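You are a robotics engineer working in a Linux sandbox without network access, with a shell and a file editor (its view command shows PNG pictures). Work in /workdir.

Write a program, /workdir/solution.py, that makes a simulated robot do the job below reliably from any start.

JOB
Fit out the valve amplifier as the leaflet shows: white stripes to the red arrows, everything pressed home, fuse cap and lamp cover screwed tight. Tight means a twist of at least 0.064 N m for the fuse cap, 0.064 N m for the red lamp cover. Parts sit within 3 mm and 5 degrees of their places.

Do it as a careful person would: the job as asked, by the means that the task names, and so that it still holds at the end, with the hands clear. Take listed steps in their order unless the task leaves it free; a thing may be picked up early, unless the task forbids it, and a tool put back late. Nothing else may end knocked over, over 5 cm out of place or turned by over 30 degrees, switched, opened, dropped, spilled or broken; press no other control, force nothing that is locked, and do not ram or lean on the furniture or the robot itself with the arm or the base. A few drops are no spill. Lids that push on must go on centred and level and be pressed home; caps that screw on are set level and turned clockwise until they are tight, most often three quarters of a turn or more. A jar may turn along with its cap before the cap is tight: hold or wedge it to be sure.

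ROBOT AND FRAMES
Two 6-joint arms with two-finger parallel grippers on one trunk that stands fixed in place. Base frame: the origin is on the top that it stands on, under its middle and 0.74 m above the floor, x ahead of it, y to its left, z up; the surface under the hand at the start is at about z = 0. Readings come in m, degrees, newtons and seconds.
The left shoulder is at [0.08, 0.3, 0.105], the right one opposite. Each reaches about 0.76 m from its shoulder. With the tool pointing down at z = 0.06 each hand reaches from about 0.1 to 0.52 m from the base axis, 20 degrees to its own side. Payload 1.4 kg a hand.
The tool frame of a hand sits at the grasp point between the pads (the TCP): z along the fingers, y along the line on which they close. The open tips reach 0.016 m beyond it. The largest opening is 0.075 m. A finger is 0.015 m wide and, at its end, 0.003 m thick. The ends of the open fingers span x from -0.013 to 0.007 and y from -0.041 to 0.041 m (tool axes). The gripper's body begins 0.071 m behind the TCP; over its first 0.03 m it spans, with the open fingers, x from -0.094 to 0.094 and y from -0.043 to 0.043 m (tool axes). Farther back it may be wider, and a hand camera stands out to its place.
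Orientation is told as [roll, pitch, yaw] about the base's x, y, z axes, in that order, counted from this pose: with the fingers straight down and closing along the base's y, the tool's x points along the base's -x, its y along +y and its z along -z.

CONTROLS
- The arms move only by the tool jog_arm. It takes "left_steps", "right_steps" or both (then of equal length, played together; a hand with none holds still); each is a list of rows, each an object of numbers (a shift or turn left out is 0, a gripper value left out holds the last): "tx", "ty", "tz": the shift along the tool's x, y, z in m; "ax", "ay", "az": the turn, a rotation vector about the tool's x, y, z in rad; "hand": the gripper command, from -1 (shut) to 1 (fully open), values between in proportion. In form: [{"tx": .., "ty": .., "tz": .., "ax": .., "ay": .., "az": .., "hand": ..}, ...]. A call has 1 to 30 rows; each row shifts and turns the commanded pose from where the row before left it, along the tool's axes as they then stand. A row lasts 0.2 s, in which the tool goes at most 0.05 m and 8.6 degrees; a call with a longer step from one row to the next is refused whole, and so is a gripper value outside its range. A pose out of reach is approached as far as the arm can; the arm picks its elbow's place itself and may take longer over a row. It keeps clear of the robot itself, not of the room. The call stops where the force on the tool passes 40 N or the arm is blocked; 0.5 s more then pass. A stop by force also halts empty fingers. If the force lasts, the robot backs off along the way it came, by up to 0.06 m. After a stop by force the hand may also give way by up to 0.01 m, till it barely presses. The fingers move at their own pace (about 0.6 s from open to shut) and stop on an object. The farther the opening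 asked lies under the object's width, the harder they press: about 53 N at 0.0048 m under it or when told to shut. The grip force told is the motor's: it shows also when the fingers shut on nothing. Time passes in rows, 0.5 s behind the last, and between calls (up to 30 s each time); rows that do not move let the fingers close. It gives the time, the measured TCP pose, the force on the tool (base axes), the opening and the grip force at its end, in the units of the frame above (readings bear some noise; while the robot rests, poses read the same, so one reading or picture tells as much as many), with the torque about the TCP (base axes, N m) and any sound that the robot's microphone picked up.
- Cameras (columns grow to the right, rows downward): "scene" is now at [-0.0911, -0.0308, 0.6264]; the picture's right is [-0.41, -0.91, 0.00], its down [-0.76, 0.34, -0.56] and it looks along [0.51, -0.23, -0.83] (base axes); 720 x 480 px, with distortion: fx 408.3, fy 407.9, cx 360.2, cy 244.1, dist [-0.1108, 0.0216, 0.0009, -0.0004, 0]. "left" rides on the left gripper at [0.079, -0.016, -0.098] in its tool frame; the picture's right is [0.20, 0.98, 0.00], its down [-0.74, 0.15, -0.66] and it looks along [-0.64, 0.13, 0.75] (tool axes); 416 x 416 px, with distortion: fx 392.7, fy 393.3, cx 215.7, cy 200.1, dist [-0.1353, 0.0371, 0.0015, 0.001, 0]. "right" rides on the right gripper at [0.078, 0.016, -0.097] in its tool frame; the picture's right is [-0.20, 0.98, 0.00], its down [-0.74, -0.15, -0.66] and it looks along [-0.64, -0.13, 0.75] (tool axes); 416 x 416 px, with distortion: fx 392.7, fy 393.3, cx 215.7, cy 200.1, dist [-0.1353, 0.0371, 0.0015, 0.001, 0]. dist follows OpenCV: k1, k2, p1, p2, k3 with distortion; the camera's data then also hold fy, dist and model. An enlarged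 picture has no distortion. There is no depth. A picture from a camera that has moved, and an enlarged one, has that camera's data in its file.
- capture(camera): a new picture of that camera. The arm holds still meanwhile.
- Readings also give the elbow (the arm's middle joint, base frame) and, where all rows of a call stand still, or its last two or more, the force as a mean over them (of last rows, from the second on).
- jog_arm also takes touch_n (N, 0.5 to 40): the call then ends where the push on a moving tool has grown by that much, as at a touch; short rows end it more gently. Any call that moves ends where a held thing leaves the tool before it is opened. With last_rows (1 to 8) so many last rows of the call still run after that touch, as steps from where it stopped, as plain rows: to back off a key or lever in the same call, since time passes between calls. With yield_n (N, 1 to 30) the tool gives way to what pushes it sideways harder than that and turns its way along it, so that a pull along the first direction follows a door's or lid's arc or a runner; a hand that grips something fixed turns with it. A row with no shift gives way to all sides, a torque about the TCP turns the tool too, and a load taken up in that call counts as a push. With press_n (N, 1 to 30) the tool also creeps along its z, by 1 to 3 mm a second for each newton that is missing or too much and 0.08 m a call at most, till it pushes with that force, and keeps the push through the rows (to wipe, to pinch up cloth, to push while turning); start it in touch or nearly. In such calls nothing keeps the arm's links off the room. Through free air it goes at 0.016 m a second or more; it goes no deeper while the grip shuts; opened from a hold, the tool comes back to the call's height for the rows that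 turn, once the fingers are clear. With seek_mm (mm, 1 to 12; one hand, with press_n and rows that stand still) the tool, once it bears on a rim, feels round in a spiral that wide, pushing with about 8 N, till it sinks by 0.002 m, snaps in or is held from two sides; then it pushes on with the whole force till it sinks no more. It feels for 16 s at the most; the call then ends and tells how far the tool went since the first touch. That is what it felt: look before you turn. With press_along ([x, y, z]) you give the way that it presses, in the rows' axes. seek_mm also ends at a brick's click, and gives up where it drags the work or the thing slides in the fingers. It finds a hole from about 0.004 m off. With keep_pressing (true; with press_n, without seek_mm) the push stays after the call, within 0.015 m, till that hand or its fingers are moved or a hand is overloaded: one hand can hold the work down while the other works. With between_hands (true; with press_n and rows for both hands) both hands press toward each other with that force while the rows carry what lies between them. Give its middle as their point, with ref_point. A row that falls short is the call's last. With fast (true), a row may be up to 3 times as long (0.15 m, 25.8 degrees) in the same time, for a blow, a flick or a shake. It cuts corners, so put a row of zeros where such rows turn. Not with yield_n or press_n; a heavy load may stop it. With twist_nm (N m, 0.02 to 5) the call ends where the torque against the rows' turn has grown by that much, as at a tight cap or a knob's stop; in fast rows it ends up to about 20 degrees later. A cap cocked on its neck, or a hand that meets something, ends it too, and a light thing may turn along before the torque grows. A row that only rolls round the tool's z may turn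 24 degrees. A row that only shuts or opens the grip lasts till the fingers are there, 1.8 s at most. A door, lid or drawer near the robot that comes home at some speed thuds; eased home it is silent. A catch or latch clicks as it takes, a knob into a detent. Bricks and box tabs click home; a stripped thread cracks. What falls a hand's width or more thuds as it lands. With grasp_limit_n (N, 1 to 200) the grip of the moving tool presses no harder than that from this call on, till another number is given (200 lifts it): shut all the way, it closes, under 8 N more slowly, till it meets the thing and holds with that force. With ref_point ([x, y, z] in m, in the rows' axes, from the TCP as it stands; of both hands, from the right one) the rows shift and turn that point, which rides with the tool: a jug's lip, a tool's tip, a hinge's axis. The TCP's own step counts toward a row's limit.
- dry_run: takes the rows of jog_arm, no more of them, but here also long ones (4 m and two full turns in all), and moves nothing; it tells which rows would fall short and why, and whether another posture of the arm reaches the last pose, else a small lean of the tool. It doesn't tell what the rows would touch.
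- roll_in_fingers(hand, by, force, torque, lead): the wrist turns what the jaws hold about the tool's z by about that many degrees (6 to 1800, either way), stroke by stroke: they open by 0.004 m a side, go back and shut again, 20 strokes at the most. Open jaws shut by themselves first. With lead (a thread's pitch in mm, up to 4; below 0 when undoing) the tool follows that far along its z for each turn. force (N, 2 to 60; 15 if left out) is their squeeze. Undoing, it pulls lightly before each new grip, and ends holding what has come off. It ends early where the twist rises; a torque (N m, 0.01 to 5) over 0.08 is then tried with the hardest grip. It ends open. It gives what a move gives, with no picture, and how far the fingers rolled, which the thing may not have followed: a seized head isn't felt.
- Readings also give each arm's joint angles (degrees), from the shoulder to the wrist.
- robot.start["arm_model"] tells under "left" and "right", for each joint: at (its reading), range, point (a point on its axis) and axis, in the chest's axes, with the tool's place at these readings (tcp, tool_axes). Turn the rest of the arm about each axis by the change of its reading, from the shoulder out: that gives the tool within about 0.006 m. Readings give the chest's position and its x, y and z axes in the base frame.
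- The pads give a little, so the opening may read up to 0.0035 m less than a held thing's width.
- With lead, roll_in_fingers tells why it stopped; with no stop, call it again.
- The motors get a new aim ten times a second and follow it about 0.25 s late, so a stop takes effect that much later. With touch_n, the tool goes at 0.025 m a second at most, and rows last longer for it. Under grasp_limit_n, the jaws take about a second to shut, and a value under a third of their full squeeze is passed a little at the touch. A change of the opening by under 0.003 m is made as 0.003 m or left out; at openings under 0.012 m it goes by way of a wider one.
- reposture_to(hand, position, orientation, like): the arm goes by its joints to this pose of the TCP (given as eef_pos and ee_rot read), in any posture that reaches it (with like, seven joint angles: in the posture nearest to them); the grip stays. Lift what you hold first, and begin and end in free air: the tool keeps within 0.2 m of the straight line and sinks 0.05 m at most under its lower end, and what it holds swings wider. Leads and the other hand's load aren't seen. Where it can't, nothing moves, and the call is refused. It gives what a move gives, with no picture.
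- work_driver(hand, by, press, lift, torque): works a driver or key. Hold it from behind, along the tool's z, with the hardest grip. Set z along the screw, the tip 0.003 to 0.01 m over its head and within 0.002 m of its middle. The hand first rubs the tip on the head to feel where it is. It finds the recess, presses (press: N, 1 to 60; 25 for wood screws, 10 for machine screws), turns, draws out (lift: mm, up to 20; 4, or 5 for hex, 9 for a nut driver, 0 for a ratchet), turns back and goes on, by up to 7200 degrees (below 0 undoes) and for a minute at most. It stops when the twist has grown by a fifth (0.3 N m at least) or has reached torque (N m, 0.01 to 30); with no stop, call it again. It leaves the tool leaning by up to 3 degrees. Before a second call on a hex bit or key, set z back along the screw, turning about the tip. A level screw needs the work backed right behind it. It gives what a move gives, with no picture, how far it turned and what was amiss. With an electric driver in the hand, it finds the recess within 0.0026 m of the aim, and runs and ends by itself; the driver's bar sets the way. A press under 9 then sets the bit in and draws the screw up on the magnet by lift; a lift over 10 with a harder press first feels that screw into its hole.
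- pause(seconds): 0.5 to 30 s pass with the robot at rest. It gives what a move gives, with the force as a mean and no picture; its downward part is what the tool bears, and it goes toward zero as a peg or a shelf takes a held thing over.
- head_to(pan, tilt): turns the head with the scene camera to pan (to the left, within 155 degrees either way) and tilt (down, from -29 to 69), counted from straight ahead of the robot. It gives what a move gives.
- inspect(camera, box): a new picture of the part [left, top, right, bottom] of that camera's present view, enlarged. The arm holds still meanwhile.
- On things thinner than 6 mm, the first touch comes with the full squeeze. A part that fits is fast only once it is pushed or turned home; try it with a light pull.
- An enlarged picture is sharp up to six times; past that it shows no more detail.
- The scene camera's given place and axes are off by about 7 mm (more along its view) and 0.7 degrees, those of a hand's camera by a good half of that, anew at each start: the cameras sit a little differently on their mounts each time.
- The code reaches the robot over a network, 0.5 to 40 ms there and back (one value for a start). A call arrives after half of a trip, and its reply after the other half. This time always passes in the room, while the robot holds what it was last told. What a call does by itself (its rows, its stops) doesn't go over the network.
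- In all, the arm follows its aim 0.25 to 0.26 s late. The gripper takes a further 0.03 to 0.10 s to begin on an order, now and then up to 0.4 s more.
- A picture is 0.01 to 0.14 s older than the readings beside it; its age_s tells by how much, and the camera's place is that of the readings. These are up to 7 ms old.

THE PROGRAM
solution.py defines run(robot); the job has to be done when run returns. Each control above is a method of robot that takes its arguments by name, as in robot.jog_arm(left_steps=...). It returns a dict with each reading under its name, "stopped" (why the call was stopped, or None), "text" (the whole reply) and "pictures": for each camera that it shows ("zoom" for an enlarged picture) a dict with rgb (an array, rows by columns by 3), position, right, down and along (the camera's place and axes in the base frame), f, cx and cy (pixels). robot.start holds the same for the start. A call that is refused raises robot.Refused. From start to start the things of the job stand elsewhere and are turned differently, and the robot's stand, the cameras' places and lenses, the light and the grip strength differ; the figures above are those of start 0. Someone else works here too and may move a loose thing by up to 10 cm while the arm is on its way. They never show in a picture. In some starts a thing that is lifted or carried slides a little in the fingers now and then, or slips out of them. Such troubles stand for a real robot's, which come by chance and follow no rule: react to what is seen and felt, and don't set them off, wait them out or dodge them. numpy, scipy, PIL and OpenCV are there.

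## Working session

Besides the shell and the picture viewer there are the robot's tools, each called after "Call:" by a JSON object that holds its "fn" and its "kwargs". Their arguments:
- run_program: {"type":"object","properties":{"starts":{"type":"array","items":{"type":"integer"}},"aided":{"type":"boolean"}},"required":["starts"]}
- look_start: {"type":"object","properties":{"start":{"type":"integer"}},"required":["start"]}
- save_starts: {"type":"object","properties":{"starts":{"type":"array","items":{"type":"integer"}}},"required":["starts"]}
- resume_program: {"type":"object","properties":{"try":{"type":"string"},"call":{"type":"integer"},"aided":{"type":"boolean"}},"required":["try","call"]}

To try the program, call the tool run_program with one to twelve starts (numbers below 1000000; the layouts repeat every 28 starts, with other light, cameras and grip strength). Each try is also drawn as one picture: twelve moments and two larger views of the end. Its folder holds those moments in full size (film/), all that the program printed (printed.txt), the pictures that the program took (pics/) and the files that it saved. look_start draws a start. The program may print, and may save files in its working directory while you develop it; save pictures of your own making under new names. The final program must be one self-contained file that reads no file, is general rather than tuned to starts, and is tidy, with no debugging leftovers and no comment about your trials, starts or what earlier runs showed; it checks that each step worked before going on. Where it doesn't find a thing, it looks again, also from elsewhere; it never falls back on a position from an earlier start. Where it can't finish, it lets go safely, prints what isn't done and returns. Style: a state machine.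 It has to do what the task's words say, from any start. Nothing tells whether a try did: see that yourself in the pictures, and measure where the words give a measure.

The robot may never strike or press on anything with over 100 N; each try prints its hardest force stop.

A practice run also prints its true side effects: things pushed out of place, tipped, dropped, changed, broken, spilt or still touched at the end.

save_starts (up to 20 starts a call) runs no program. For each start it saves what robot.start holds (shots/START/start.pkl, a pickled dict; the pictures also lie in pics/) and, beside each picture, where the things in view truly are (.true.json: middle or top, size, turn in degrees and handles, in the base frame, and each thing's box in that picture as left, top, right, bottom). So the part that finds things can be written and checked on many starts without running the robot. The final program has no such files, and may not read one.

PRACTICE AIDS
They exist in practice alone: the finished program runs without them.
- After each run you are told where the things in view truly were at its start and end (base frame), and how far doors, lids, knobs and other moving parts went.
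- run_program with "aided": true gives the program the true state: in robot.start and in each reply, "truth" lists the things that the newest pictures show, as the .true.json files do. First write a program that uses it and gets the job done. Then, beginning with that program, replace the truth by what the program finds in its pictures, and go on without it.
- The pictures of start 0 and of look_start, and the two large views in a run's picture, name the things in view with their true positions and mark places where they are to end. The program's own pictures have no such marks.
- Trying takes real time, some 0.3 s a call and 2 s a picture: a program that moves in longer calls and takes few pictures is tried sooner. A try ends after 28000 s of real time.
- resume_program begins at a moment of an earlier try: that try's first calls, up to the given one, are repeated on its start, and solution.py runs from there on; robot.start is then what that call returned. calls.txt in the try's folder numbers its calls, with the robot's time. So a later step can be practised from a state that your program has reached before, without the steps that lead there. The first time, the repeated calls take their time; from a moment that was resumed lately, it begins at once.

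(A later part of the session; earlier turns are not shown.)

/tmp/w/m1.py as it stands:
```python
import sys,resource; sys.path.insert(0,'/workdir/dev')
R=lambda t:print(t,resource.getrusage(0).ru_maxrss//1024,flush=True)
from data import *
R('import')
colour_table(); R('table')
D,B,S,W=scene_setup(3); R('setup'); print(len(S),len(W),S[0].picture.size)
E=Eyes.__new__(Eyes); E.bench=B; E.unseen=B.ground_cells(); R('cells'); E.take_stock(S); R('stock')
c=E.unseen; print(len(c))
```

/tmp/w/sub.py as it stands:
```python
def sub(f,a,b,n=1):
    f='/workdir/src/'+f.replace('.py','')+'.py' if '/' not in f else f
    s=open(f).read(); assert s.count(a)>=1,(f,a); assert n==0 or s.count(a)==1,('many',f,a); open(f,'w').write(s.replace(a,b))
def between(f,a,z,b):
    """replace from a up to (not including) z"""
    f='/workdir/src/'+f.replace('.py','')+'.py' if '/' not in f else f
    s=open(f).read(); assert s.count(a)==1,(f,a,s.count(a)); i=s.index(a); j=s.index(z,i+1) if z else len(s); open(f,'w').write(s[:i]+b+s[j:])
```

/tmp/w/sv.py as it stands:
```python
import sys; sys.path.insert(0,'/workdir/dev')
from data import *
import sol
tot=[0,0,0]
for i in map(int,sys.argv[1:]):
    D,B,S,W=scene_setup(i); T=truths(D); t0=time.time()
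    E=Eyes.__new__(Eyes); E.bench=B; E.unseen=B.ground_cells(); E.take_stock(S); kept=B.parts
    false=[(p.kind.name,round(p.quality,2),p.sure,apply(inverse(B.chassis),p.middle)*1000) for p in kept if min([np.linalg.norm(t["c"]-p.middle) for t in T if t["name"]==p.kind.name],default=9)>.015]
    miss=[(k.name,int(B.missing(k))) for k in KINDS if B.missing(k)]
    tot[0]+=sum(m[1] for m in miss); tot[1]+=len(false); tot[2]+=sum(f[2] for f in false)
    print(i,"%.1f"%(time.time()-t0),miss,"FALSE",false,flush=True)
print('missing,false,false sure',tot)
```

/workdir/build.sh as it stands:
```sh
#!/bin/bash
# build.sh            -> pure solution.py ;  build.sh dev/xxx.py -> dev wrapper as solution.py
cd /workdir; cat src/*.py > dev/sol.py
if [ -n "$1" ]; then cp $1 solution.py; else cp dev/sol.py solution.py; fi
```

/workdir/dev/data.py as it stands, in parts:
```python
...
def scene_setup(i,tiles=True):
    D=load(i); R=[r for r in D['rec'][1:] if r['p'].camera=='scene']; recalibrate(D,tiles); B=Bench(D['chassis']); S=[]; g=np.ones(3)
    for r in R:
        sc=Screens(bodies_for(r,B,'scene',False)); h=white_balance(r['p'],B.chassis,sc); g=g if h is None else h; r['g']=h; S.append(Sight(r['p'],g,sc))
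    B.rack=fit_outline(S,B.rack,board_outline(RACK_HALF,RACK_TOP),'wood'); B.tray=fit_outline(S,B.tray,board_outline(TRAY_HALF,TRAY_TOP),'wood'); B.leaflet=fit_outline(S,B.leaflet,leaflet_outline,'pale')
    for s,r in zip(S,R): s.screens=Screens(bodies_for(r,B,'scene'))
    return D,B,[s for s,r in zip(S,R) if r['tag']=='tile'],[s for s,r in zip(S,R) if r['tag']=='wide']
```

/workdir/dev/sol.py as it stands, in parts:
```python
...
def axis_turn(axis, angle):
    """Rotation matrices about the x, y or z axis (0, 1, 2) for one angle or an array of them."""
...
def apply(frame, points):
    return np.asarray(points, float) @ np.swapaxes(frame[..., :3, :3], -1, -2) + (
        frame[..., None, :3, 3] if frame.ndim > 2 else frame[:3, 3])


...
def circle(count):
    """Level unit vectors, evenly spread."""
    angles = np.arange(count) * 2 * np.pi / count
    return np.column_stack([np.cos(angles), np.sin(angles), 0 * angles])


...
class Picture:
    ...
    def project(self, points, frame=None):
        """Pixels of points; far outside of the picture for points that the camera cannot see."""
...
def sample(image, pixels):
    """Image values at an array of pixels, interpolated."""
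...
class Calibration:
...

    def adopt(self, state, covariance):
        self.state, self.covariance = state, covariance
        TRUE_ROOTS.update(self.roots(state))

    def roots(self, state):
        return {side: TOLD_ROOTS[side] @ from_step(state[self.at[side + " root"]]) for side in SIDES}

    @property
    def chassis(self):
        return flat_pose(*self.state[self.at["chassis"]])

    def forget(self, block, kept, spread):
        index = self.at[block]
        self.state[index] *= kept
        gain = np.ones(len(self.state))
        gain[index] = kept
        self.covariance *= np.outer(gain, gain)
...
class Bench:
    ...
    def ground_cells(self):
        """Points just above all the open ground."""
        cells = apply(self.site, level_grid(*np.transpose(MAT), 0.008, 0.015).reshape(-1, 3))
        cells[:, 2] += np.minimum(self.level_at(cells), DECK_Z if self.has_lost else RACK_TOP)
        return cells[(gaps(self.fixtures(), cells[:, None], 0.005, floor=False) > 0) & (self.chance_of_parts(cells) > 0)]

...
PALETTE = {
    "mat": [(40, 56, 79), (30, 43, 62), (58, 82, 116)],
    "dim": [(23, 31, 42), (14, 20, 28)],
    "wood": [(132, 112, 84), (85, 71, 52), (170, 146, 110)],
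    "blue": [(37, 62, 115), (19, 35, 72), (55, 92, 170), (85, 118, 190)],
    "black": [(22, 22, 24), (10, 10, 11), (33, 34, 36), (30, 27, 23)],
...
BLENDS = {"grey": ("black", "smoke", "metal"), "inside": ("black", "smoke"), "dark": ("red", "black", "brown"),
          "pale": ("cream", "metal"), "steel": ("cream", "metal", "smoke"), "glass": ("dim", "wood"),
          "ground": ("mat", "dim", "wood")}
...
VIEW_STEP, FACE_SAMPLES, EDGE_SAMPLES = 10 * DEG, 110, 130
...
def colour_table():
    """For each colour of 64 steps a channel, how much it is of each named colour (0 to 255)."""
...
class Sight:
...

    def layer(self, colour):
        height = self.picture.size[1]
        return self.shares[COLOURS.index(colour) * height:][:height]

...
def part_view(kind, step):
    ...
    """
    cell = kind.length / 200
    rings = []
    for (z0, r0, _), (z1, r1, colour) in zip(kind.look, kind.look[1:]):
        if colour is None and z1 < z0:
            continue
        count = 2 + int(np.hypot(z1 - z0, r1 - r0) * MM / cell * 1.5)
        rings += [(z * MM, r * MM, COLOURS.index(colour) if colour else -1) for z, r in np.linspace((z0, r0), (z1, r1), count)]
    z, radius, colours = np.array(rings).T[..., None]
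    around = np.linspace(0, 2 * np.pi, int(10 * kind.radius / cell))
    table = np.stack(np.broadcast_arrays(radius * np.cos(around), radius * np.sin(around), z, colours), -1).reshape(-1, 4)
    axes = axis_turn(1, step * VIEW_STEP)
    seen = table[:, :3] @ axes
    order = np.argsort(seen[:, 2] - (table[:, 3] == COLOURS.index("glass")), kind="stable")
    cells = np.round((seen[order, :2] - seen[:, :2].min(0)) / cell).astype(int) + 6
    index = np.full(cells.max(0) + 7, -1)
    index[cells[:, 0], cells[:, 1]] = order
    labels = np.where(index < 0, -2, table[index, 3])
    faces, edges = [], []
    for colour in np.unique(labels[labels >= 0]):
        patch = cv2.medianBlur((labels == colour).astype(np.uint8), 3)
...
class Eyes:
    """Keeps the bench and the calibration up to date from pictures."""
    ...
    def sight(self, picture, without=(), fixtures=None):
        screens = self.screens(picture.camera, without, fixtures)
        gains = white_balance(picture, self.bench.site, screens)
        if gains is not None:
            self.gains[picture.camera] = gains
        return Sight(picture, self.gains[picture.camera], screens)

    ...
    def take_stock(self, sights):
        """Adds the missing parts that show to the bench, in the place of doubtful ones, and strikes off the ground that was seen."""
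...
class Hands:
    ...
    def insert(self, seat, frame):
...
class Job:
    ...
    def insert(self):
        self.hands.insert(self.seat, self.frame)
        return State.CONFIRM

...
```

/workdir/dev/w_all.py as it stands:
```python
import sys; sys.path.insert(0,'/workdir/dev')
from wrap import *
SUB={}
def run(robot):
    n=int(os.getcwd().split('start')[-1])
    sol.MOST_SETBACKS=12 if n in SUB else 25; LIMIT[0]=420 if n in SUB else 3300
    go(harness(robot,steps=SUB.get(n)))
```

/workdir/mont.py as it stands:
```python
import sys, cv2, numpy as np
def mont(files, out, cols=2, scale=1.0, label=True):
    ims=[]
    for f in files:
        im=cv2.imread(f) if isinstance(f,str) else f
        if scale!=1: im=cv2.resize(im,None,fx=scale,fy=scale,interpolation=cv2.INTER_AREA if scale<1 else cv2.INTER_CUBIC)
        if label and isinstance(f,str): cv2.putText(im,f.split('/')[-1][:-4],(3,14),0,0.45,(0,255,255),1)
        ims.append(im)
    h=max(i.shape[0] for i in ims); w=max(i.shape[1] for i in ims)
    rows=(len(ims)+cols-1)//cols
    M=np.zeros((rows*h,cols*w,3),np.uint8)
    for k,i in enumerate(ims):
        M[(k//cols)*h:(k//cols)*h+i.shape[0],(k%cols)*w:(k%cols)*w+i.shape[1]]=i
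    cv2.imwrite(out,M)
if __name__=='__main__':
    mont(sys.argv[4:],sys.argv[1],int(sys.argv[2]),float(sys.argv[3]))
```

```bash
cd /workdir; cat /tmp/w/mon.txt | head -20; for n in 37 31; do echo == $n; grep -v -E "search|hover miss|twist" runs/041_start$n/log.txt | cut -c1-190; done
```

```text
19:56:14 363 21/0  load 0.73
19:56:34 360 21/0  load 0.58
19:56:54 361 21/0  load 0.42
19:57:14 363 21/0  load 0.30
19:57:34 363 21/0  load 0.28
19:57:54 491 99/14 99/12 21/0 14/1 14/1  load 0.20
19:58:14 491 108/8 107/7 21/0 14/0 14/0  load 0.14
19:58:34 492 111/7 111/6 21/0 14/0 14/0  load 0.18
19:58:54 522 123/7 123/6 21/0 16/0 15/0  load 0.36
19:59:15 1251 501/24 486/23 21/0 16/0 16/0  load 0.78
19:59:35 1250 501/26 486/35 21/0 16/0 16/0  load 0.82
19:59:55 1254 503/25 486/32 21/0 14/0 14/0  load 0.80
20:00:15 1249 503/23 486/32 21/0 15/0 14/0  load 0.65
20:00:35 1251 503/22 488/31 21/0 15/0 15/0  load 0.60
20:00:55 1274 503/21 488/29 21/0 15/0 15/0  load 0.50
20:01:15 1283 503/20 488/29 21/0 15/0 15/0  load 0.43
20:01:35 1293 503/19 488/27 21/0 15/0 15/0  load 0.45
20:01:55 1292 503/18 488/27 21/0 15/0 15/0  load 0.39
20:02:15 1292 503/16 488/25 21/0 15/0 15/0  load 0.41
20:02:35 1284 503/15 488/24 21/0 15/0 15/0  load 0.29
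== 37
  41 prepare cpu 2.8 
  42 check_chassis cpu 0.2 
  51    rack scene n 6 True el 55 d [-1.6 -2.7] 0.0 cam moved [0.3 0.  0.4] [ 0. -0.  0.]
  51 survey cpu 33.5 ['cream knob', 'valve shield'] unseen 865
 104    tipped loose cream knob q 0.72 tilt 23 [  74.8 -384.4    1.4]
 104 choose cpu 5.2 === cream knob at [-102.4 -307.3   15.9] stands 1 may_seat 1 cost 0.6 right
 116    tipped loose cream knob q 0.73 tilt 0 [ -98.8 -308.5    5.7]
 116    check #1 q 0.61 moved [ 5.  -2.1 -3.4] stripe 0 or 1 
 119    check #2 q 0.82 moved [-3.6  2.6  3.5] stripe 0 or 1 
 119    level -0.4 -> [ 0.  -0.   0.2]
 119 approach cpu 2.1 
 122    take w 17.3 miss [ 1.   1.2 -0.1] F [-0.6 -0.5  0.7] toolz [ 10.7   6.2 -99.2] lean 8
 124    inhand #3 q 0.88 reg 0 stripe 0 d [-0.4 -0.3  0.4] [0.3 0.3 0. ] foot [-106.1 -304.9   41.6] 
 124 grasp cpu 0.4 
 128 carry cpu 0.4 -> SEAT [-63.5 150.   59. ] toolz [  4.   13.7 -99. ]
 128    inhand #4 q 0.85 reg 19 stripe 0 d [-0.   0.1  0.3] [ 0. -0. -0.] foot [-59.1 149.6  81.8] 
 128    holder [-63.8 150.   55.5] d [-0.3  0.   0. ]
 138    push 4.0 foot [-63.9 150.8  59.4] F [-2.4 -2.6  0.4]
 139    slide [-0.6 -0.8  0. ] -> True foot [-63.4 151.1  60.1] aim [-63.8 150.   59. ]
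 140    push 9.0 foot [-63.4 150.5  58.9] F [0.5 0.  8.7]
 142    ! jog_arm heard: snap
 142    push 18.0 foot [-64.  151.2  56.9] F [-0.5 -0.7 13. ]
 144 insert cpu 0.6 
 144    CONFIRM #5 cream knob q 0.85 d [ 0.6  0.6 -0.6] tilt 0.6  
 144 confirm cpu 0.4 
 144 choose cpu 4.1 === cream knob at [  74.8 -385.4    8.4] stands 1 may_seat 1 cost 0.6 right
 153    tipped loose cream knob q 0.76 tilt 22 [  74.8 -381.6    0.9]
 153    check #6 q 0.76 moved [-0.1  3.7  1. ] stripe 0 or 1 
 157    tipped loose cream knob q 0.88 tilt 22 [  72.9 -381.4    2. ]
 157    check #7 q 0.88 moved [-1.8  0.2  1.2] stripe 0 or 1 
 157    level 0.0 -> [0. 0. 0.]
 157 approach cpu 2.0 
 161    settled in 2.5 s [-0.6 -1.4 -0.2]
 162    take w 17.3 miss [-0.8 -2.2 -1. ] F [-3.1  2.2 -0.5] toolz [ -1.3 -18.2 -98.3] lean 32
 163    inhand #8 q 0.67 reg 0 stripe 0 d [-0.6 -3.5 -0.9] [-4.   3.7 -0.1] foot [  70.2 -372.3   32.4] 
 163 grasp cpu 0.5 
 167 carry cpu 0.4 -> SEAT [-63.5  98.   59. ] toolz [ 45.4  37.3 -80.9]
 167    inhand #9 q 0.74 reg 34 stripe 0 d [-0.1 -0.8  0.2] [-0.4  0.7 -0. ] foot [-64.   97.2  81.4] 
 167    holder [-63.5  98.   55.5] d [-0.  0.  0.]
 175    push 4.0 foot [-63.   97.8  61.6] F [0.2 0.1 0.4]
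 176    slide [-0.7 -0.7  0. ] -> True foot [-62.6  99.   61.7] aim [-63.5  98.   59. ]
 177    push 9.0 foot [-63.7  98.1  60. ] F [2.5 1.7 7.4]
 178    ! jog_arm heard: snap
 178    push 18.0 foot [-64.9  96.2  56.4] F [-1.6  0.6 12.8]
 181 insert cpu 0.6 
 181    CONFIRM #10 cream knob q 0.84 d [0.2 0.4 0.1] tilt 0.5  
 181 confirm cpu 0.4 
 181 choose cpu 2.6 === cream knob at [ 130.3 -413.6    7.6] stands 1 may_seat 1 cost 0.7 right
 188    check #11 q 0.69 moved [-0.2 -0.4  0.1] stripe 0 or 1 
 191    check #12 q 0.84 moved [ 0.6 -1.5 -1.1] stripe 0 or 1 
 191    level -1.9 -> [ 0.  -0.   0.8]
 191 approach cpu 1.5 
 196    settled in 3.8 s [ 0.1 -1.4  0.9]
 197    take w 17.6 miss [ 0.2 -1.5  0.7] F [ 1.4 -0.6  0.2] toolz [ 19.  -19.4 -96.3] lean 16
 198    inhand #13 q 0.93 reg 0 stripe 0 d [0.8 0.2 0.1] [-0.2 -0.1  0. ] foot [ 121.6 -409.9   28.5] 
 198 grasp cpu 0.4 
 202 carry cpu 0.3 -> SEAT [-63.5  46.   59. ] toolz [  8.   27.1 -95.9]
 202    inhand #14 q 0.86 reg 38 stripe 0 d [-0.2 -0.4 -0.1] [-0.3  0.4 -0. ] foot [-63.3  45.8  82.7] 
 202    holder [-63.4  45.8  55.5] d [ 0.1 -0.2  0. ]
 214    push 4.0 foot [-63.5  46.   62.1] F [2.8 1.6 1.1]
 215    slide [-0.8 -0.6  0. ] -> True foot [-63.2  46.4  60.7] aim [-63.4  45.8  59. ]
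 216    push 9.0 foot [-63.4  45.6  59.5] F [-4.2 -1.7  5.6]
 217    ! jog_arm heard: snap
 217    push 18.0 foot [-64.3  44.9  57.8] F [-0.9  1.  13.5]
 220 insert cpu 0.6 
 220    CONFIRM #15 cream knob q 0.86 d [-0.3  0.8 -0.5] tilt 0.7  
 220 confirm cpu 0.4 
 220 choose cpu 1.3 === cream knob at [-195.4  -38.4    7.9] stands 1 may_seat 1 cost 1.1 right
 225    check #16 q 0.75 moved [ 0.3 -0.7  0.5] stripe 0 or 1 
 228    check #17 q 0.84 moved [ 0.6  0.9 -0.2] stripe 0 or 1 
 228    level -0.2 -> [0.  0.  0.1]
 228 approach cpu 1.5 
 231    take w 18.4 miss [-1.1 -0.1  0.4] F [0.8 1.1 1.2] toolz [  -0.5    0.2 -100. ] lean 0
 232    inhand #18 q 0.91 reg 0 stripe 0 d [-0.2 -0.   0.3] [-0.4 -0.5  0. ] foot [-195.6  -39.1   33.8] 
 232 grasp cpu 0.4 
 237 carry cpu 0.3 -> SEAT [-63.5  -6.   59. ] toolz [   0.2    0.1 -100. ]
 237    inhand #19 q 0.87 reg 28 stripe 0 d [ 0.3 -0.  -0. ] [-0.1 -0.1  0. ] foot [-66.7  -8.4  82.7] 
 237    holder [-64.1  -6.1  55.5] d [-0.6 -0.1  0. ]
 246    push 4.0 foot [-64.5  -5.7  62.6] F [2.  0.7 0.4]
 246    slide [-0.8 -0.6  0. ] -> True foot [-63.9  -5.3  60.1] aim [-64.1  -6.1  59. ]
 248    push 9.0 foot [-64.6  -4.9  58.9] F [ 0.7 -0.6  5.9]
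 249    push 18.0 foot [-65.3  -4.4  58.4] F [ 1.7 -0.6 14.2]
 250    ! jog_arm heard: snap
 250    push 23.0 foot [-65.3  -4.4  57.1] F [ 1.9  0.  19.6]
 253 insert cpu 0.5 
 253    CONFIRM #20 cream knob q 0.83 d [ 0.3  1.1 -0.9] tilt 0.3  
 253 confirm cpu 0.4 
 253 choose cpu 0.0 
 256 finish cpu 0.0 
 256 END real 322 cpu 73 rss 488
== 31
  40 prepare cpu 2.7 
  41 check_chassis cpu 0.2 
  49    rack scene n 8 True el 56 d [ 3.2 -1.2] 0.0 cam moved [0.5 0.  0.7] [ 0.  -0.1  0. ]
  49 survey cpu 24.1 ['blue capacitor', 'cream knob', 'pilot bulb', 'tall valve', 'fuse cap'] unseen 1106
  76 choose cpu 0.3 === white fuse at [ -83.9 -267.7   24.1] stands 1 may_seat 1 cost 0.7 right
  80    check #1 q 0.73 moved [ 2.6 -0.7 -0.6] stripe 0 or 1 err [-1.   0.7 -0.5] tyaw -90/0 ttilt 0
  84    check #2 q 0.75 moved [-0.3 -1.  -0.5] stripe 0 or 1 err [-1.2 -0.3 -1. ] tyaw -90/0 ttilt 0
  84    level -1.0 -> [-0.   0.   0.4]
  84 approach cpu 1.6 
  87    take w 4.9 miss [0.1 0.4 0.4] F [ 1.3 -0.4  1.4] toolz [  9.7 -10.4 -99. ] lean 8
  88    inhand #3 q 0.68 reg 0 stripe 0 d [ 0.3 -0.9 -0.1] [-0.9  0.1 -0. ] foot [ -81.6 -269.1   28.3] err [ 0.1  0.1 -0.7] tyaw -90/-0 ttilt 1
  88 grasp cpu 0.4 
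  91 carry cpu 0.2 -> SEAT [-63.7 -86.   63. ] toolz [ 12.3   3.6 -99.2]
  91    inhand #4 q 0.59 reg 38 stripe 0 d [-0.3  0.1 -0.3] [0.1 0.2 0. ] foot [-62.8 -91.1  97.9] err [ 0.8  0.1 -1.1] tyaw -31/59 ttilt 1
  91    holder [-63.7 -85.8  55.5] d [-0.   0.2  0. ]
  92    inhand #5 q 0.62 reg 37 stripe 0 d [ 0.1  0.1 -0.2] [ 0.1 -0.2 -0. ] foot [-64.5 -86.4  98. ] err [ 1.  -0.5 -1. ] tyaw -31/59 ttilt 1
  92    holder [-63.8 -86.   55.5] d [-0.1 -0.1  0. ]
 100    push 4.0 foot [-63.6 -86.   71.3] F [0.  0.2 0.4]
 101    slide [-1.   0.3  0. ] -> True foot [-62.7 -86.3  64.3] aim [-63.8 -86.   63. ]
 104 insert cpu 1.1 
 104    CONFIRM #6 white fuse q 0.55 d [ 0.1  0.  -0.5] tilt 1.0 err [-0.3  0.   0. ] tyaw -31/59 ttilt 0 
 104 confirm cpu 0.3 
 104 choose cpu 0.6 === pilot bulb at [ -19.7 -443.2   12.5] stands 1 may_seat 1 cost 1.3 right
 107    check #7 q 0.73 moved [ 2.9 -1.  -0.6] stripe 0 or 1 err [-1.5  2.  -1.2] tyaw -69/-180 ttilt 0
 111    check #8 q 0.73 moved [ 0.6 -0.7 -0.4] stripe 0 or 1 err [-0.6  1.1 -1.6] tyaw -69/-180 ttilt 0
 111    level -1.6 -> [-0.   0.   0.6]
 111 approach cpu 1.3 
 114    settled in 2.4 s [-1.  -0.4  0. ]
 115    take w 7.7 miss [ 0.  -2.   0.6] F [ 1.5 -0.3  1.6] toolz [ -0.6 -41.5 -91. ] lean 24
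 116    inhand #9 q 0.75 reg 0 stripe 0 d [-0.4  4.4 -0.8] [ 7.4 -0.2 -0. ] foot [ -18.1 -434.    26. ] err [-0.5 -0.3 -2.2] tyaw -69/-180 ttilt 1
 116 grasp cpu 0.4 
 119 carry cpu 0.1 -> SEAT [ -63.7 -148.    60. ] toolz [ -7.1 -27.8 -95.8]
 119    inhand #10 q 0.69 reg 0 stripe 0 d [ 0.  -0.   0.4] [-0.1 -0.1  0. ] foot [ -59.8 -147.7   93.2] err [-0.3 -0.8 -0.8] tyaw -84/165 ttilt 9
 119    holder [ -63.5 -148.4   55.5] d [ 0.2 -0.4  0. ]
 127    push 4.0 foot [ -65.2 -149.3   61.2] F [ 1.7 -0.9  1.4]
 127    slide [-0.9  0.5  0. ] -> True foot [ -64.5 -149.4   61.1] aim [ -63.5 -148.4   60. ]
 130 insert cpu 0.5 
 130    CONFIRM #11 pilot bulb q 0.76 d [-0.5  0.   0.1] tilt 1.6 err [ 0.  -0.4 -0. ] tyaw -103/165 ttilt 0 
 130 confirm cpu 0.3 
 130 choose cpu 1.3 === fuse cap at [-132.7 -444.6    7.5] stands 1 may_seat 1 cost 2.5 right
 135    check #12 q 0.82 moved [ 1.7 -2.4 -0.2] stripe 0 or 1 err [-1.5 -0.9 -1.6] tyaw 178/180 ttilt 0
 137    check #13 q 0.80 moved [ 0.3 -0.5 -0.2] stripe 0 or 1 err [-1.2 -1.5 -1.8] tyaw 178/180 ttilt 0
 137    level -1.8 -> [-0.   0.   0.7]
 137 approach cpu 1.0 
 141    take w 18.3 miss [-0.5 -0.8  0.8] F [1.4 0.6 0.8] toolz [-14.2 -51.4 -84.6] lean 32
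 142    inhand #14 q 0.85 reg 0 stripe 0 d [-0.7 -0.4  1. ] [-0.3 -0.   0. ] foot [-127.5 -429.9   27.1] err [-1.  -1.9 -0.9] tyaw 179/-180 ttilt 0
 142 grasp cpu 0.4 
 144 carry cpu 0.2 -> stand [-159.5 -272.8    0. ] toolz [ 26.5 -45.8 -84.9]
 144    inhand #15 q 0.85 reg 0 stripe 0 d [ 0.5 -0.6  0.3] [-0.  -0.1  0. ] foot [-159.6 -273.6   19.9] err [ 1.  -0.6 -0.1] tyaw -136/-135 ttilt 0
 148 set_down cpu 0.4 
 148 choose cpu 1.3 === fuse cap at [-159.5 -272.8    9. ] stands 1 may_seat 1 cost 0.5 right
 151    check #16 q 0.66 moved [ 0.9 -0.3 -1.3] stripe 0 or 1 err [ 1.8 -0.  -1.3] tyaw -136/-135 ttilt 0
 151    level -1.3 -> [-0.   0.   0.5]
 151 approach cpu 0.3 
 154    take w 18.2 miss [ 0.2 -0.6  0.7] F [ 0.  -1.1  0.3] toolz [ 12.7  -7.2 -98.9] lean 8
 156    inhand #17 q 0.78 reg 0 stripe 0 d [-0.  -0.1  0.5] [-0.4 -0.   0. ] foot [-162.6 -269.    31.7] err [ 2.  -0.  -0.3] tyaw -136/-135 ttilt 0
 156 grasp cpu 0.4 
 159 carry cpu 0.2 -> SEAT [-63.7 -86.   78. ] toolz [ 13.4   5.6 -98.9]
 159    inhand #18 q 0.73 reg 44 stripe 0 d [-0.1 -0.2 -0.1] [-0.   0.1 -0. ] foot [-61.5 -89.9 110. ] err [ 1.9  0.2 -1. ] tyaw -76/-75 ttilt 1
 159    holder [-63.7 -85.8  55.5] d [0.  0.2 0. ]
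 160    inhand #19 q 0.71 reg 46 stripe 0 d [ 0.2 -0.2  0.3] [-0.1 -0.1  0. ] foot [-62.7 -87.  108.3] err [ 1.8  1.1 -1.7] tyaw -76/-75 ttilt 0
 160    holder [-63.6 -85.8  55.5] d [ 0.1 -0.   0. ]
 174    stir 3.1 from [-64.6 -86.   79.6] F [ 0.5 -0.2  5. ]
 182    push 8.0 foot [-65.9 -85.3  79.4] F [-1.3  0.3  5.8]
 182    stir 3.1 from [-65.9 -85.3  79.4] F [-1.3  0.3  5.8]
 189    push 8.0 foot [-63.1 -84.7  76.7] F [ 1.  -0.4  7.1]
 189    lower -> True foot [-63.1 -84.7  76.7] aim [-63.6 -85.8  78. ]
 192 insert cpu 1.1 
 192    CONFIRM #20 fuse cap q 0.58 d [ 0.6  0.2 -0.6] tilt 0.3 err [-0.1  0.2  0. ] tyaw -76/-75 ttilt 0 
 192 confirm cpu 0.4 
 192 choose cpu 0.0 
 196    tipped fit q 0.51 tilt 1 (plain 0.51)
 196    CONFIRM #21 fuse cap q 0.51 d [ 0.1 -0.1 -0.2] tilt 1.1 err [-0.1  0.2  0. ] tyaw -76/-75 ttilt 0 
 270 screw cpu 1.4 
 270 choose cpu 1.0 === red lamp cover at [-187.8 -206.7    9.6] stands 0 may_seat 1 cost 4.7 right
 273    check #22 q 0.90 moved [-0.3 -1.6 -1.2] stripe 0 or 1 err [-0.6 -0.3 -0.6] tyaw 43/42 ttilt 95
 277    check #23 q 0.90 moved [ 0.2 -0.7  0.2] stripe 0 or 1 err [-0.6 -0.8 -0.4] tyaw 43/43 ttilt 95
 277    level -1.1 -> [-0.   0.   0.5]
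 277 approach cpu 0.9 
 280    settled in 2.5 s [ 0.1 -0.6 -0.4]
 281    take w 18.6 miss [-0.1  0.  -1.1] F [1.2 0.9 0.5] toolz [ -6.   -5.6 -99.7] lean 90
 282    inhand #24 q 0.78 reg 0 stripe 0 d [-0.2 -0.7 -0.5] [-0.8  0.2 -0. ] foot [-195.8 -215.7   44.2] err [-1.1 -0.3 -0.6] tyaw 86/43 ttilt 94
 282 grasp cpu 0.3 
 284 carry cpu 0.1 -> lay [-247.  -322.7   10.9] toolz [ -9.4   0.3 -99.6]
 284    inhand #25 q 0.76 reg 0 stripe 0 d [-0.7 -0.3 -1.6] [-0.4  0.2 -0. ] foot [-245.1 -321.6   33.9] err [-2.2 -0.4 -1. ] tyaw 41/1 ttilt 95
 289 set_down cpu 0.3 
 289 choose cpu 1.1 === red lamp cover at [-234.6 -322.7    9.8] stands 0 may_seat 1 cost 2.8 right
 292    check #26 q 0.86 moved [ 0.7  2.4 -1.7] stripe 0 or 1 err [-1.3 -0.8  0.1] tyaw 79/-2 ttilt 94
 297    check #27 q 0.89 moved [ 0.4  1.7 -0.7] stripe 0 or 1 err [-0.9  0.9 -0.6] tyaw 79/-2 ttilt 94
 297    level -2.3 -> [ 0.  -0.   0.9]
 297 approach cpu 0.9 
 300    take w 15.6 miss [-0.2 -0.3  1.7] F [ 0.9 -0.8  0.1] toolz [-56.5   2.1 -82.5] lean 60
 301    inhand #28 q 0.94 reg 0 stripe 0 d [ 0.   0.1 -0.1] [-0.3  0.2 -0. ] foot [-228.3 -322.1   39.7] err [-1.4  0.5 -0.3] tyaw 78/-2 ttilt 94
 301 grasp cpu 0.3 
 305 carry cpu 0.3 -> stand [-66.  -45.   55.5] toolz [ 74.3 -43.2 -51.2]
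 305    inhand #29 q 0.90 reg 0 stripe 0 d [ 0.1  0.2 -0.1] [ 0. -0. -0.] foot [-67.1 -46.5  78.1] err [ 1.5 -0.5  0.6] tyaw 127/60 ttilt 0
 309 set_down cpu 0.4 
 309 choose cpu 1.1 === red lamp cover at [-66. -45.  68.] stands 1 may_seat 1 cost 0.5 right
 313    check #30 q 0.90 moved [-1.  -2.5 -0.4] stripe 0 or 1 err [-0.4 -0.5 -0.4] tyaw 127/59 ttilt 0
 313    level -0.4 -> [ 0.  -0.   0.2]
 313 approach cpu 0.5 
 318    settled in 3.8 s [0.3 0.2 0.3]
 319    take w 16.1 miss [ 0.1  1.  -0.3] F [0.4 0.3 1.4] toolz [ -1.  -28.1 -96. ] lean 16
 320    inhand #31 q 0.81 reg 20 stripe 0 d [-0.8 -0.7 -0.4] [-0.8  0.5 -0. ] foot [-64.2 -41.2  89.9] err [ 0.3 -0.9 -0.6] tyaw 126/59 ttilt 1
 320 grasp cpu 0.4 
 323 carry cpu 0.2 -> SEAT [ -63.7 -148.    66. ] toolz [ 17.7 -19.1 -96.6]
 323    inhand #32 q 0.82 reg 6 stripe 0 d [-0.2  0.3 -0.6] [-0.   0.4 -0. ] foot [ -62.9 -149.6  103.3] err [ 1.5 -1.5 -0.2] tyaw 172/105 ttilt 1
 323    holder [ -62.6 -149.    55.5] d [ 1.1 -1.   0. ]
 338    stir 3.1 from [ -63.1 -148.1   67.8] F [1.4 0.2 5.3]
 345    push 8.0 foot [ -63.8 -149.2   64.7] F [-0.5  1.7  5.4]
 345    lower -> True foot [ -63.8 -149.2   64.7] aim [ -62.6 -149.    66. ]
 348 insert cpu 0.5 
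 348    CONFIRM #33 red lamp cover q 0.76 d [-0.2 -0.2 -1. ] tilt 1.2 err [ 0.9 -1.  -0.5] tyaw 170/105 ttilt 0 
 348 confirm cpu 0.3 
 348 TIME LIMIT
 351 finish cpu 0.0 
 351 END real 406 cpu 54 rss 503
```

```bash
cd /workdir; grep -n -E "\.tones|sight\.rgb|self\.rgb|COLOURS" src/*.py | cut -c1-220; grep -n -E "\.tones|s\.rgb|sight\.rgb" dev/*.py | grep -v "^dev/sol.py" | cut -c1-160
```

```text
src/20_calibration.py:19:        self.camera, self.rgb = camera, np.asarray(data["rgb"])
src/20_calibration.py:20:        self.size = np.array(self.rgb.shape[1::-1])
src/60_vision.py:24:COLOURS = list(PALETTE) + list(BLENDS)
src/60_vision.py:44:    return np.array([255 * sum(shares[name] for name in BLENDS.get(colour, [colour])) for colour in COLOURS]).astype(np.uint8)
src/60_vision.py:63:        self.rgb = cv2.GaussianBlur(picture.rgb * np.float32(gains), (0, 0), 0.7)
src/60_vision.py:64:        steps = np.minimum(self.rgb, 255).astype(np.int32) >> 2
src/60_vision.py:66:        self.tones = np.sqrt(self.rgb)
src/60_vision.py:74:        return self.shares[COLOURS.index(colour) * height:][:height]
src/60_vision.py:89:        contrast = np.linalg.norm(sample(self.tones, inner) - sample(self.tones, outer), axis=-1)
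src/60_vision.py:106:        rings += [(z * MM, r * MM, COLOURS.index(colour) if colour else -1) for z, r in np.linspace((z0, r0), (z1, r1), count)]
src/60_vision.py:112:    order = np.argsort(seen[:, 2] - (table[:, 3] == COLOURS.index("glass")), kind="stable")
src/60_vision.py:191:    shares = np.maximum(sight.share(outline, COLOURS.index("ground")), places[:, 2] > DECK_Z)[sight.sees(places) & bench.is_open(places)]
src/60_vision.py:218:    bare = (sight.share(around, COLOURS.index("ground")).mean(1) > 0.15) | (places[:, 2] > DECK_Z) & (kind is not FUSE)
src/60_vision.py:306:    white = sample(sight.rgb, sight.picture.project(points)).min(-1)
src/60_vision.py:335:    rings = [sample(sight.tones, sight.picture.project(apply(face, centres + radius * circle(20)))) for radius in (0.0038, 0.0061, 0.0087, 0.011)]
src/60_vision.py:348:    red = sample(sight.rgb[..., 0], picture.project(apply(rack, grid))) + 1
src/60_vision.py:387:                total = total + sight.edge_scores(points[:, shows], ways, COLOURS.index(colour), 0.02 * closeness).sum(1)
src/65_edges.py:80:    lines = np.mean([sample(sight.rgb, pixels[:, None] + steps[:, None] * normals[:, None] + side * along[:, None]) for side in (-1.2, 0, 1.2)], 0)
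src/65_edges.py:159:    shares = sight.share(sight.picture.project(points), COLOURS.index(kind.look[3][2]))
src/80_eyes.py:179:            bare = (sight.share(pixels, COLOURS.index("ground")) > 0.6) | (sight.picture.camera != "scene")
```

```bash
cd /tmp/w; cat > e51.py <<'EOF'
from sub import *
between('60_vision','        self.rgb = cv2.GaussianBlur(picture.rgb * np.float32(gains)','    @property\n    def eye','''        balanced = cv2.GaussianBlur(picture.rgb * np.float32(gains), (0, 0), 0.7)
        steps = np.minimum(balanced, 255).astype(np.int32) >> 2
        self.shares = colour_table()[:, steps @ (4096, 64, 1)].reshape(-1, picture.size[0])
        self.shades = np.minimum(SHADE_STEPS * balanced, 65535).astype(np.uint16)

''')
sub('60_vision','''    def layer(self, colour):''','''    def rgb(self, pixels):
        return sample(self.shades, pixels) / np.float32(SHADE_STEPS)

    def layer(self, colour):''')
sub('60_vision','sample(self.tones, inner) - sample(self.tones, outer)','np.sqrt(self.rgb(inner)) - np.sqrt(self.rgb(outer))')
sub('60_vision','sample(sight.rgb, sight.picture.project(points))','sight.rgb(sight.picture.project(points))')
sub('60_vision','sample(sight.tones, sight.picture.project(apply(face, centres + radius * circle(20))))','np.sqrt(sight.rgb(sight.picture.project(apply(face, centres + radius * circle(20)))))')
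sub('60_vision','sample(sight.rgb[..., 0], picture.project(apply(rack, grid))) + 1','sight.rgb(picture.project(apply(rack, grid)))[..., 0] + 1')
sub('65_edges','sample(sight.rgb, pixels[:, None]','sight.rgb(pixels[:, None]')
sub('60_vision','COLOURS = list(PALETTE) + list(BLENDS)\n','COLOURS = ["wood", "blue", "black", "brown", "red", "cream", "metal", "brass", *BLENDS]\nSHADE_STEPS = 32\n')
EOF
python3 e51.py; cd /workdir; ./build.sh dev/w_all.py; export OMP_NUM_THREADS=1 OPENBLAS_NUM_THREADS=1; cd /tmp/w; python3 m1.py & python3 sv.py 18 3 9 0; wait; grep -n "def scene_setup" -A22 /workdir/dev/data.py | cut -c1-200
```

```text
import 85
table 145
setup 309
15 5 [720 482]
cells 309
18 18.0 [('red lamp cover', 1), ('cream knob', 1), ('valve shield', 1), ('pilot bulb', 1), ('tall valve', 1), ('fuse cap', 1)] FALSE []
stock 390
1066
3 14.2 [('blue capacitor', 1), ('cream knob', 1), ('pilot bulb', 1), ('tall valve', 1), ('fuse cap', 1)] FALSE []
9 21.1 [('cream knob', 1), ('valve shield', 1)] FALSE []
0 17.9 [('blue capacitor', 1), ('short valve', 1), ('red lamp cover', 1), ('cream knob', 1), ('valve shield', 1)] FALSE []
missing,false,false sure [18, 0, 0]
45:def scene_setup(i,tiles=True):
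46-    D=load(i); R=[r for r in D['rec'][1:] if r['p'].camera=='scene']; recalibrate(D,tiles); B=Bench(D['chassis']); S=[]; g=np.ones(3)
47-    for r in R:
48-        sc=Screens(bodies_for(r,B,'scene',False)); h=white_balance(r['p'],B.chassis,sc); g=g if h is None else h; r['g']=h; S.append(Sight(r['p'],g,sc))
49-    B.rack=fit_outline(S,B.rack,board_outline(RACK_HALF,RACK_TOP),'wood'); B.tray=fit_outline(S,B.tray,board_outline(TRAY_HALF,TRAY_TOP),'wood'); B.leaflet=fit_outline(S,B.leaflet,leaflet_outline,'
50-    for s,r in zip(S,R): s.screens=Screens(bodies_for(r,B,'scene'))
51-    return D,B,[s for s,r in zip(S,R) if r['tag']=='tile'],[s for s,r in zip(S,R) if r['tag']=='wide']
```

```bash
cd /tmp/w; export OMP_NUM_THREADS=1 OPENBLAS_NUM_THREADS=1; cat > m2.py <<'EOF'
import sys,resource,tracemalloc; sys.path.insert(0,'/workdir/dev')
from data import *
import sol
D,B,S,W=scene_setup(3); del W
E=Eyes.__new__(Eyes); E.bench=B; E.unseen=B.ground_cells()
tracemalloc.start()
P={}
def watch(name):
    f=getattr(sol,name)
    def g(*a,**k):
        c=tracemalloc.get_traced_memory()[0]; tracemalloc.reset_peak(); r=f(*a,**k); P[name]=max(P.get(name,0),(tracemalloc.get_traced_memory()[1]-c)>>20); return r
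    setattr(sol,name,g)
for n in ('part_view','spots','fit_edges','gaps','sample'): watch(n)
E.take_stock(S); print(P,tracemalloc.get_traced_memory()[0]>>20)
EOF
python3 m2.py; sed -i "s/('part_view','spots','fit_edges','gaps','sample')/('agreement',)/" m2.py; python3 m2.py
```

```text
{'sample': 11, 'fit_edges': 2, 'spots': 42, 'gaps': 0, 'part_view': 85} 1
{'agreement': 85} 1
```

```bash
cd /tmp/w; cat > e52.py <<'EOF'
from sub import *
sub('60_vision','z, radius, colours = np.array(rings).T[..., None]','z, radius, colours = np.float32(rings).T[..., None]')
sub('60_vision','int(10 * kind.radius / cell))\n','int(10 * kind.radius / cell), dtype=np.float32)\n')
sub('60_vision','    axes = axis_turn(1, step * VIEW_STEP)\n','    axes = np.float32(axis_turn(1, step * VIEW_STEP))\n')
EOF
python3 e52.py; cd /workdir; ./build.sh dev/w_all.py; cd /tmp/w;  export OMP_NUM_THREADS=1 OPENBLAS_NUM_THREADS=1; python3 m1.py & python3 sv.py 18 3; wait; cd /workdir; sed -n 1,200p src/40_space.py | grep -n "class Screens" -A32; cat solution.py
```

```text
import 85
table 145
setup 309
15 5 [720 482]
cells 309
18 17.2 [('red lamp cover', 1), ('cream knob', 1), ('valve shield', 1), ('pilot bulb', 1), ('tall valve', 1), ('fuse cap', 1)] FALSE []
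stock 380
1066
3 14.6 [('blue capacitor', 1), ('cream knob', 1), ('pilot bulb', 1), ('tall valve', 1), ('fuse cap', 1)] FALSE []
missing,false,false sure [11, 0, 0]
136:class Screens:
137-    """Convex bodies, given by their corners, that hide what is behind them."""
138-
139-    def __init__(self, bodies):
140-        self.planes = [np.unique(ConvexHull(corners).equations.round(7), axis=0) for corners in bodies]
141-        self.middles = np.reshape([corners.mean(0) for corners in bodies], (-1, 3))
142-        self.radii = np.array([np.linalg.norm(corners - corners.mean(0), axis=1).max() for corners in bodies])
143-
144-    def hide(self, eye, points):
145-        rays = np.reshape(points, (-1, 3)) - eye
146-        hidden = np.zeros(len(rays), bool)
147-        if len(rays):
148-            way, distances = unit(rays.mean(0)), np.linalg.norm(self.middles - eye, axis=1)
149-            apart = np.arccos(np.clip(unit(self.middles - eye) @ way, -1, 1)) - np.arcsin(np.minimum(self.radii / distances, 1))
150-            for index in np.flatnonzero((apart < np.arccos(min((unit(rays) @ way).min(), 1))) | (distances < self.radii)):
151-                planes = self.planes[index]
152-                start, slope = planes[:, :3] @ eye + planes[:, 3], rays @ planes[:, :3].T
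153-                if start.max() > 0 and not np.any((start > 0) & (start + slope.min(0) > 0)):
154-                    reach = -start / np.where(abs(slope) < 1e-12, 1e-12, slope)
155-                    hidden |= np.where(slope < 0, reach, 0).max(1) < np.where(slope >= 0, reach, 1).min(1).clip(max=0.995)
156-        return hidden.reshape(np.shape(points)[:-1])
157-
158-
159-def trunk_solids():
160-    solids = [cylinder(pose(), 0.056, -0.1, 0.03), rod((0, 0, 0), (-0.01, 0, 0.2), 0.035), rod((0, 0, 0.15), (-0.1, 0, 0.57), 0.035)]
161-    for root in (pose(place=arm_root(side) * (1, 1, 0)) for side in SIDES):
162-        solids += [cylinder(root, 0.047, 0, 0.14), box(root, (-0.039, -0.104, -0.1), (0.039, 0.104, 0.002))]
163-    return solids
164-
165-
166-def sweep(start, end):
167-    """The size of a joint move, roughly in rows at the plain pace."""
168-    return np.max(abs(end - start) / (np.array([6, 6, 6.5, 8, 8, 8]) * DEG), axis=-1)
import sys; sys.path.insert(0,'/workdir/dev')
from wrap import *
SUB={}
def run(robot):
    n=int(os.getcwd().split('start')[-1])
    sol.MOST_SETBACKS=12 if n in SUB else 25; LIMIT[0]=420 if n in SUB else 3300
    go(harness(robot,steps=SUB.get(n)))
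```

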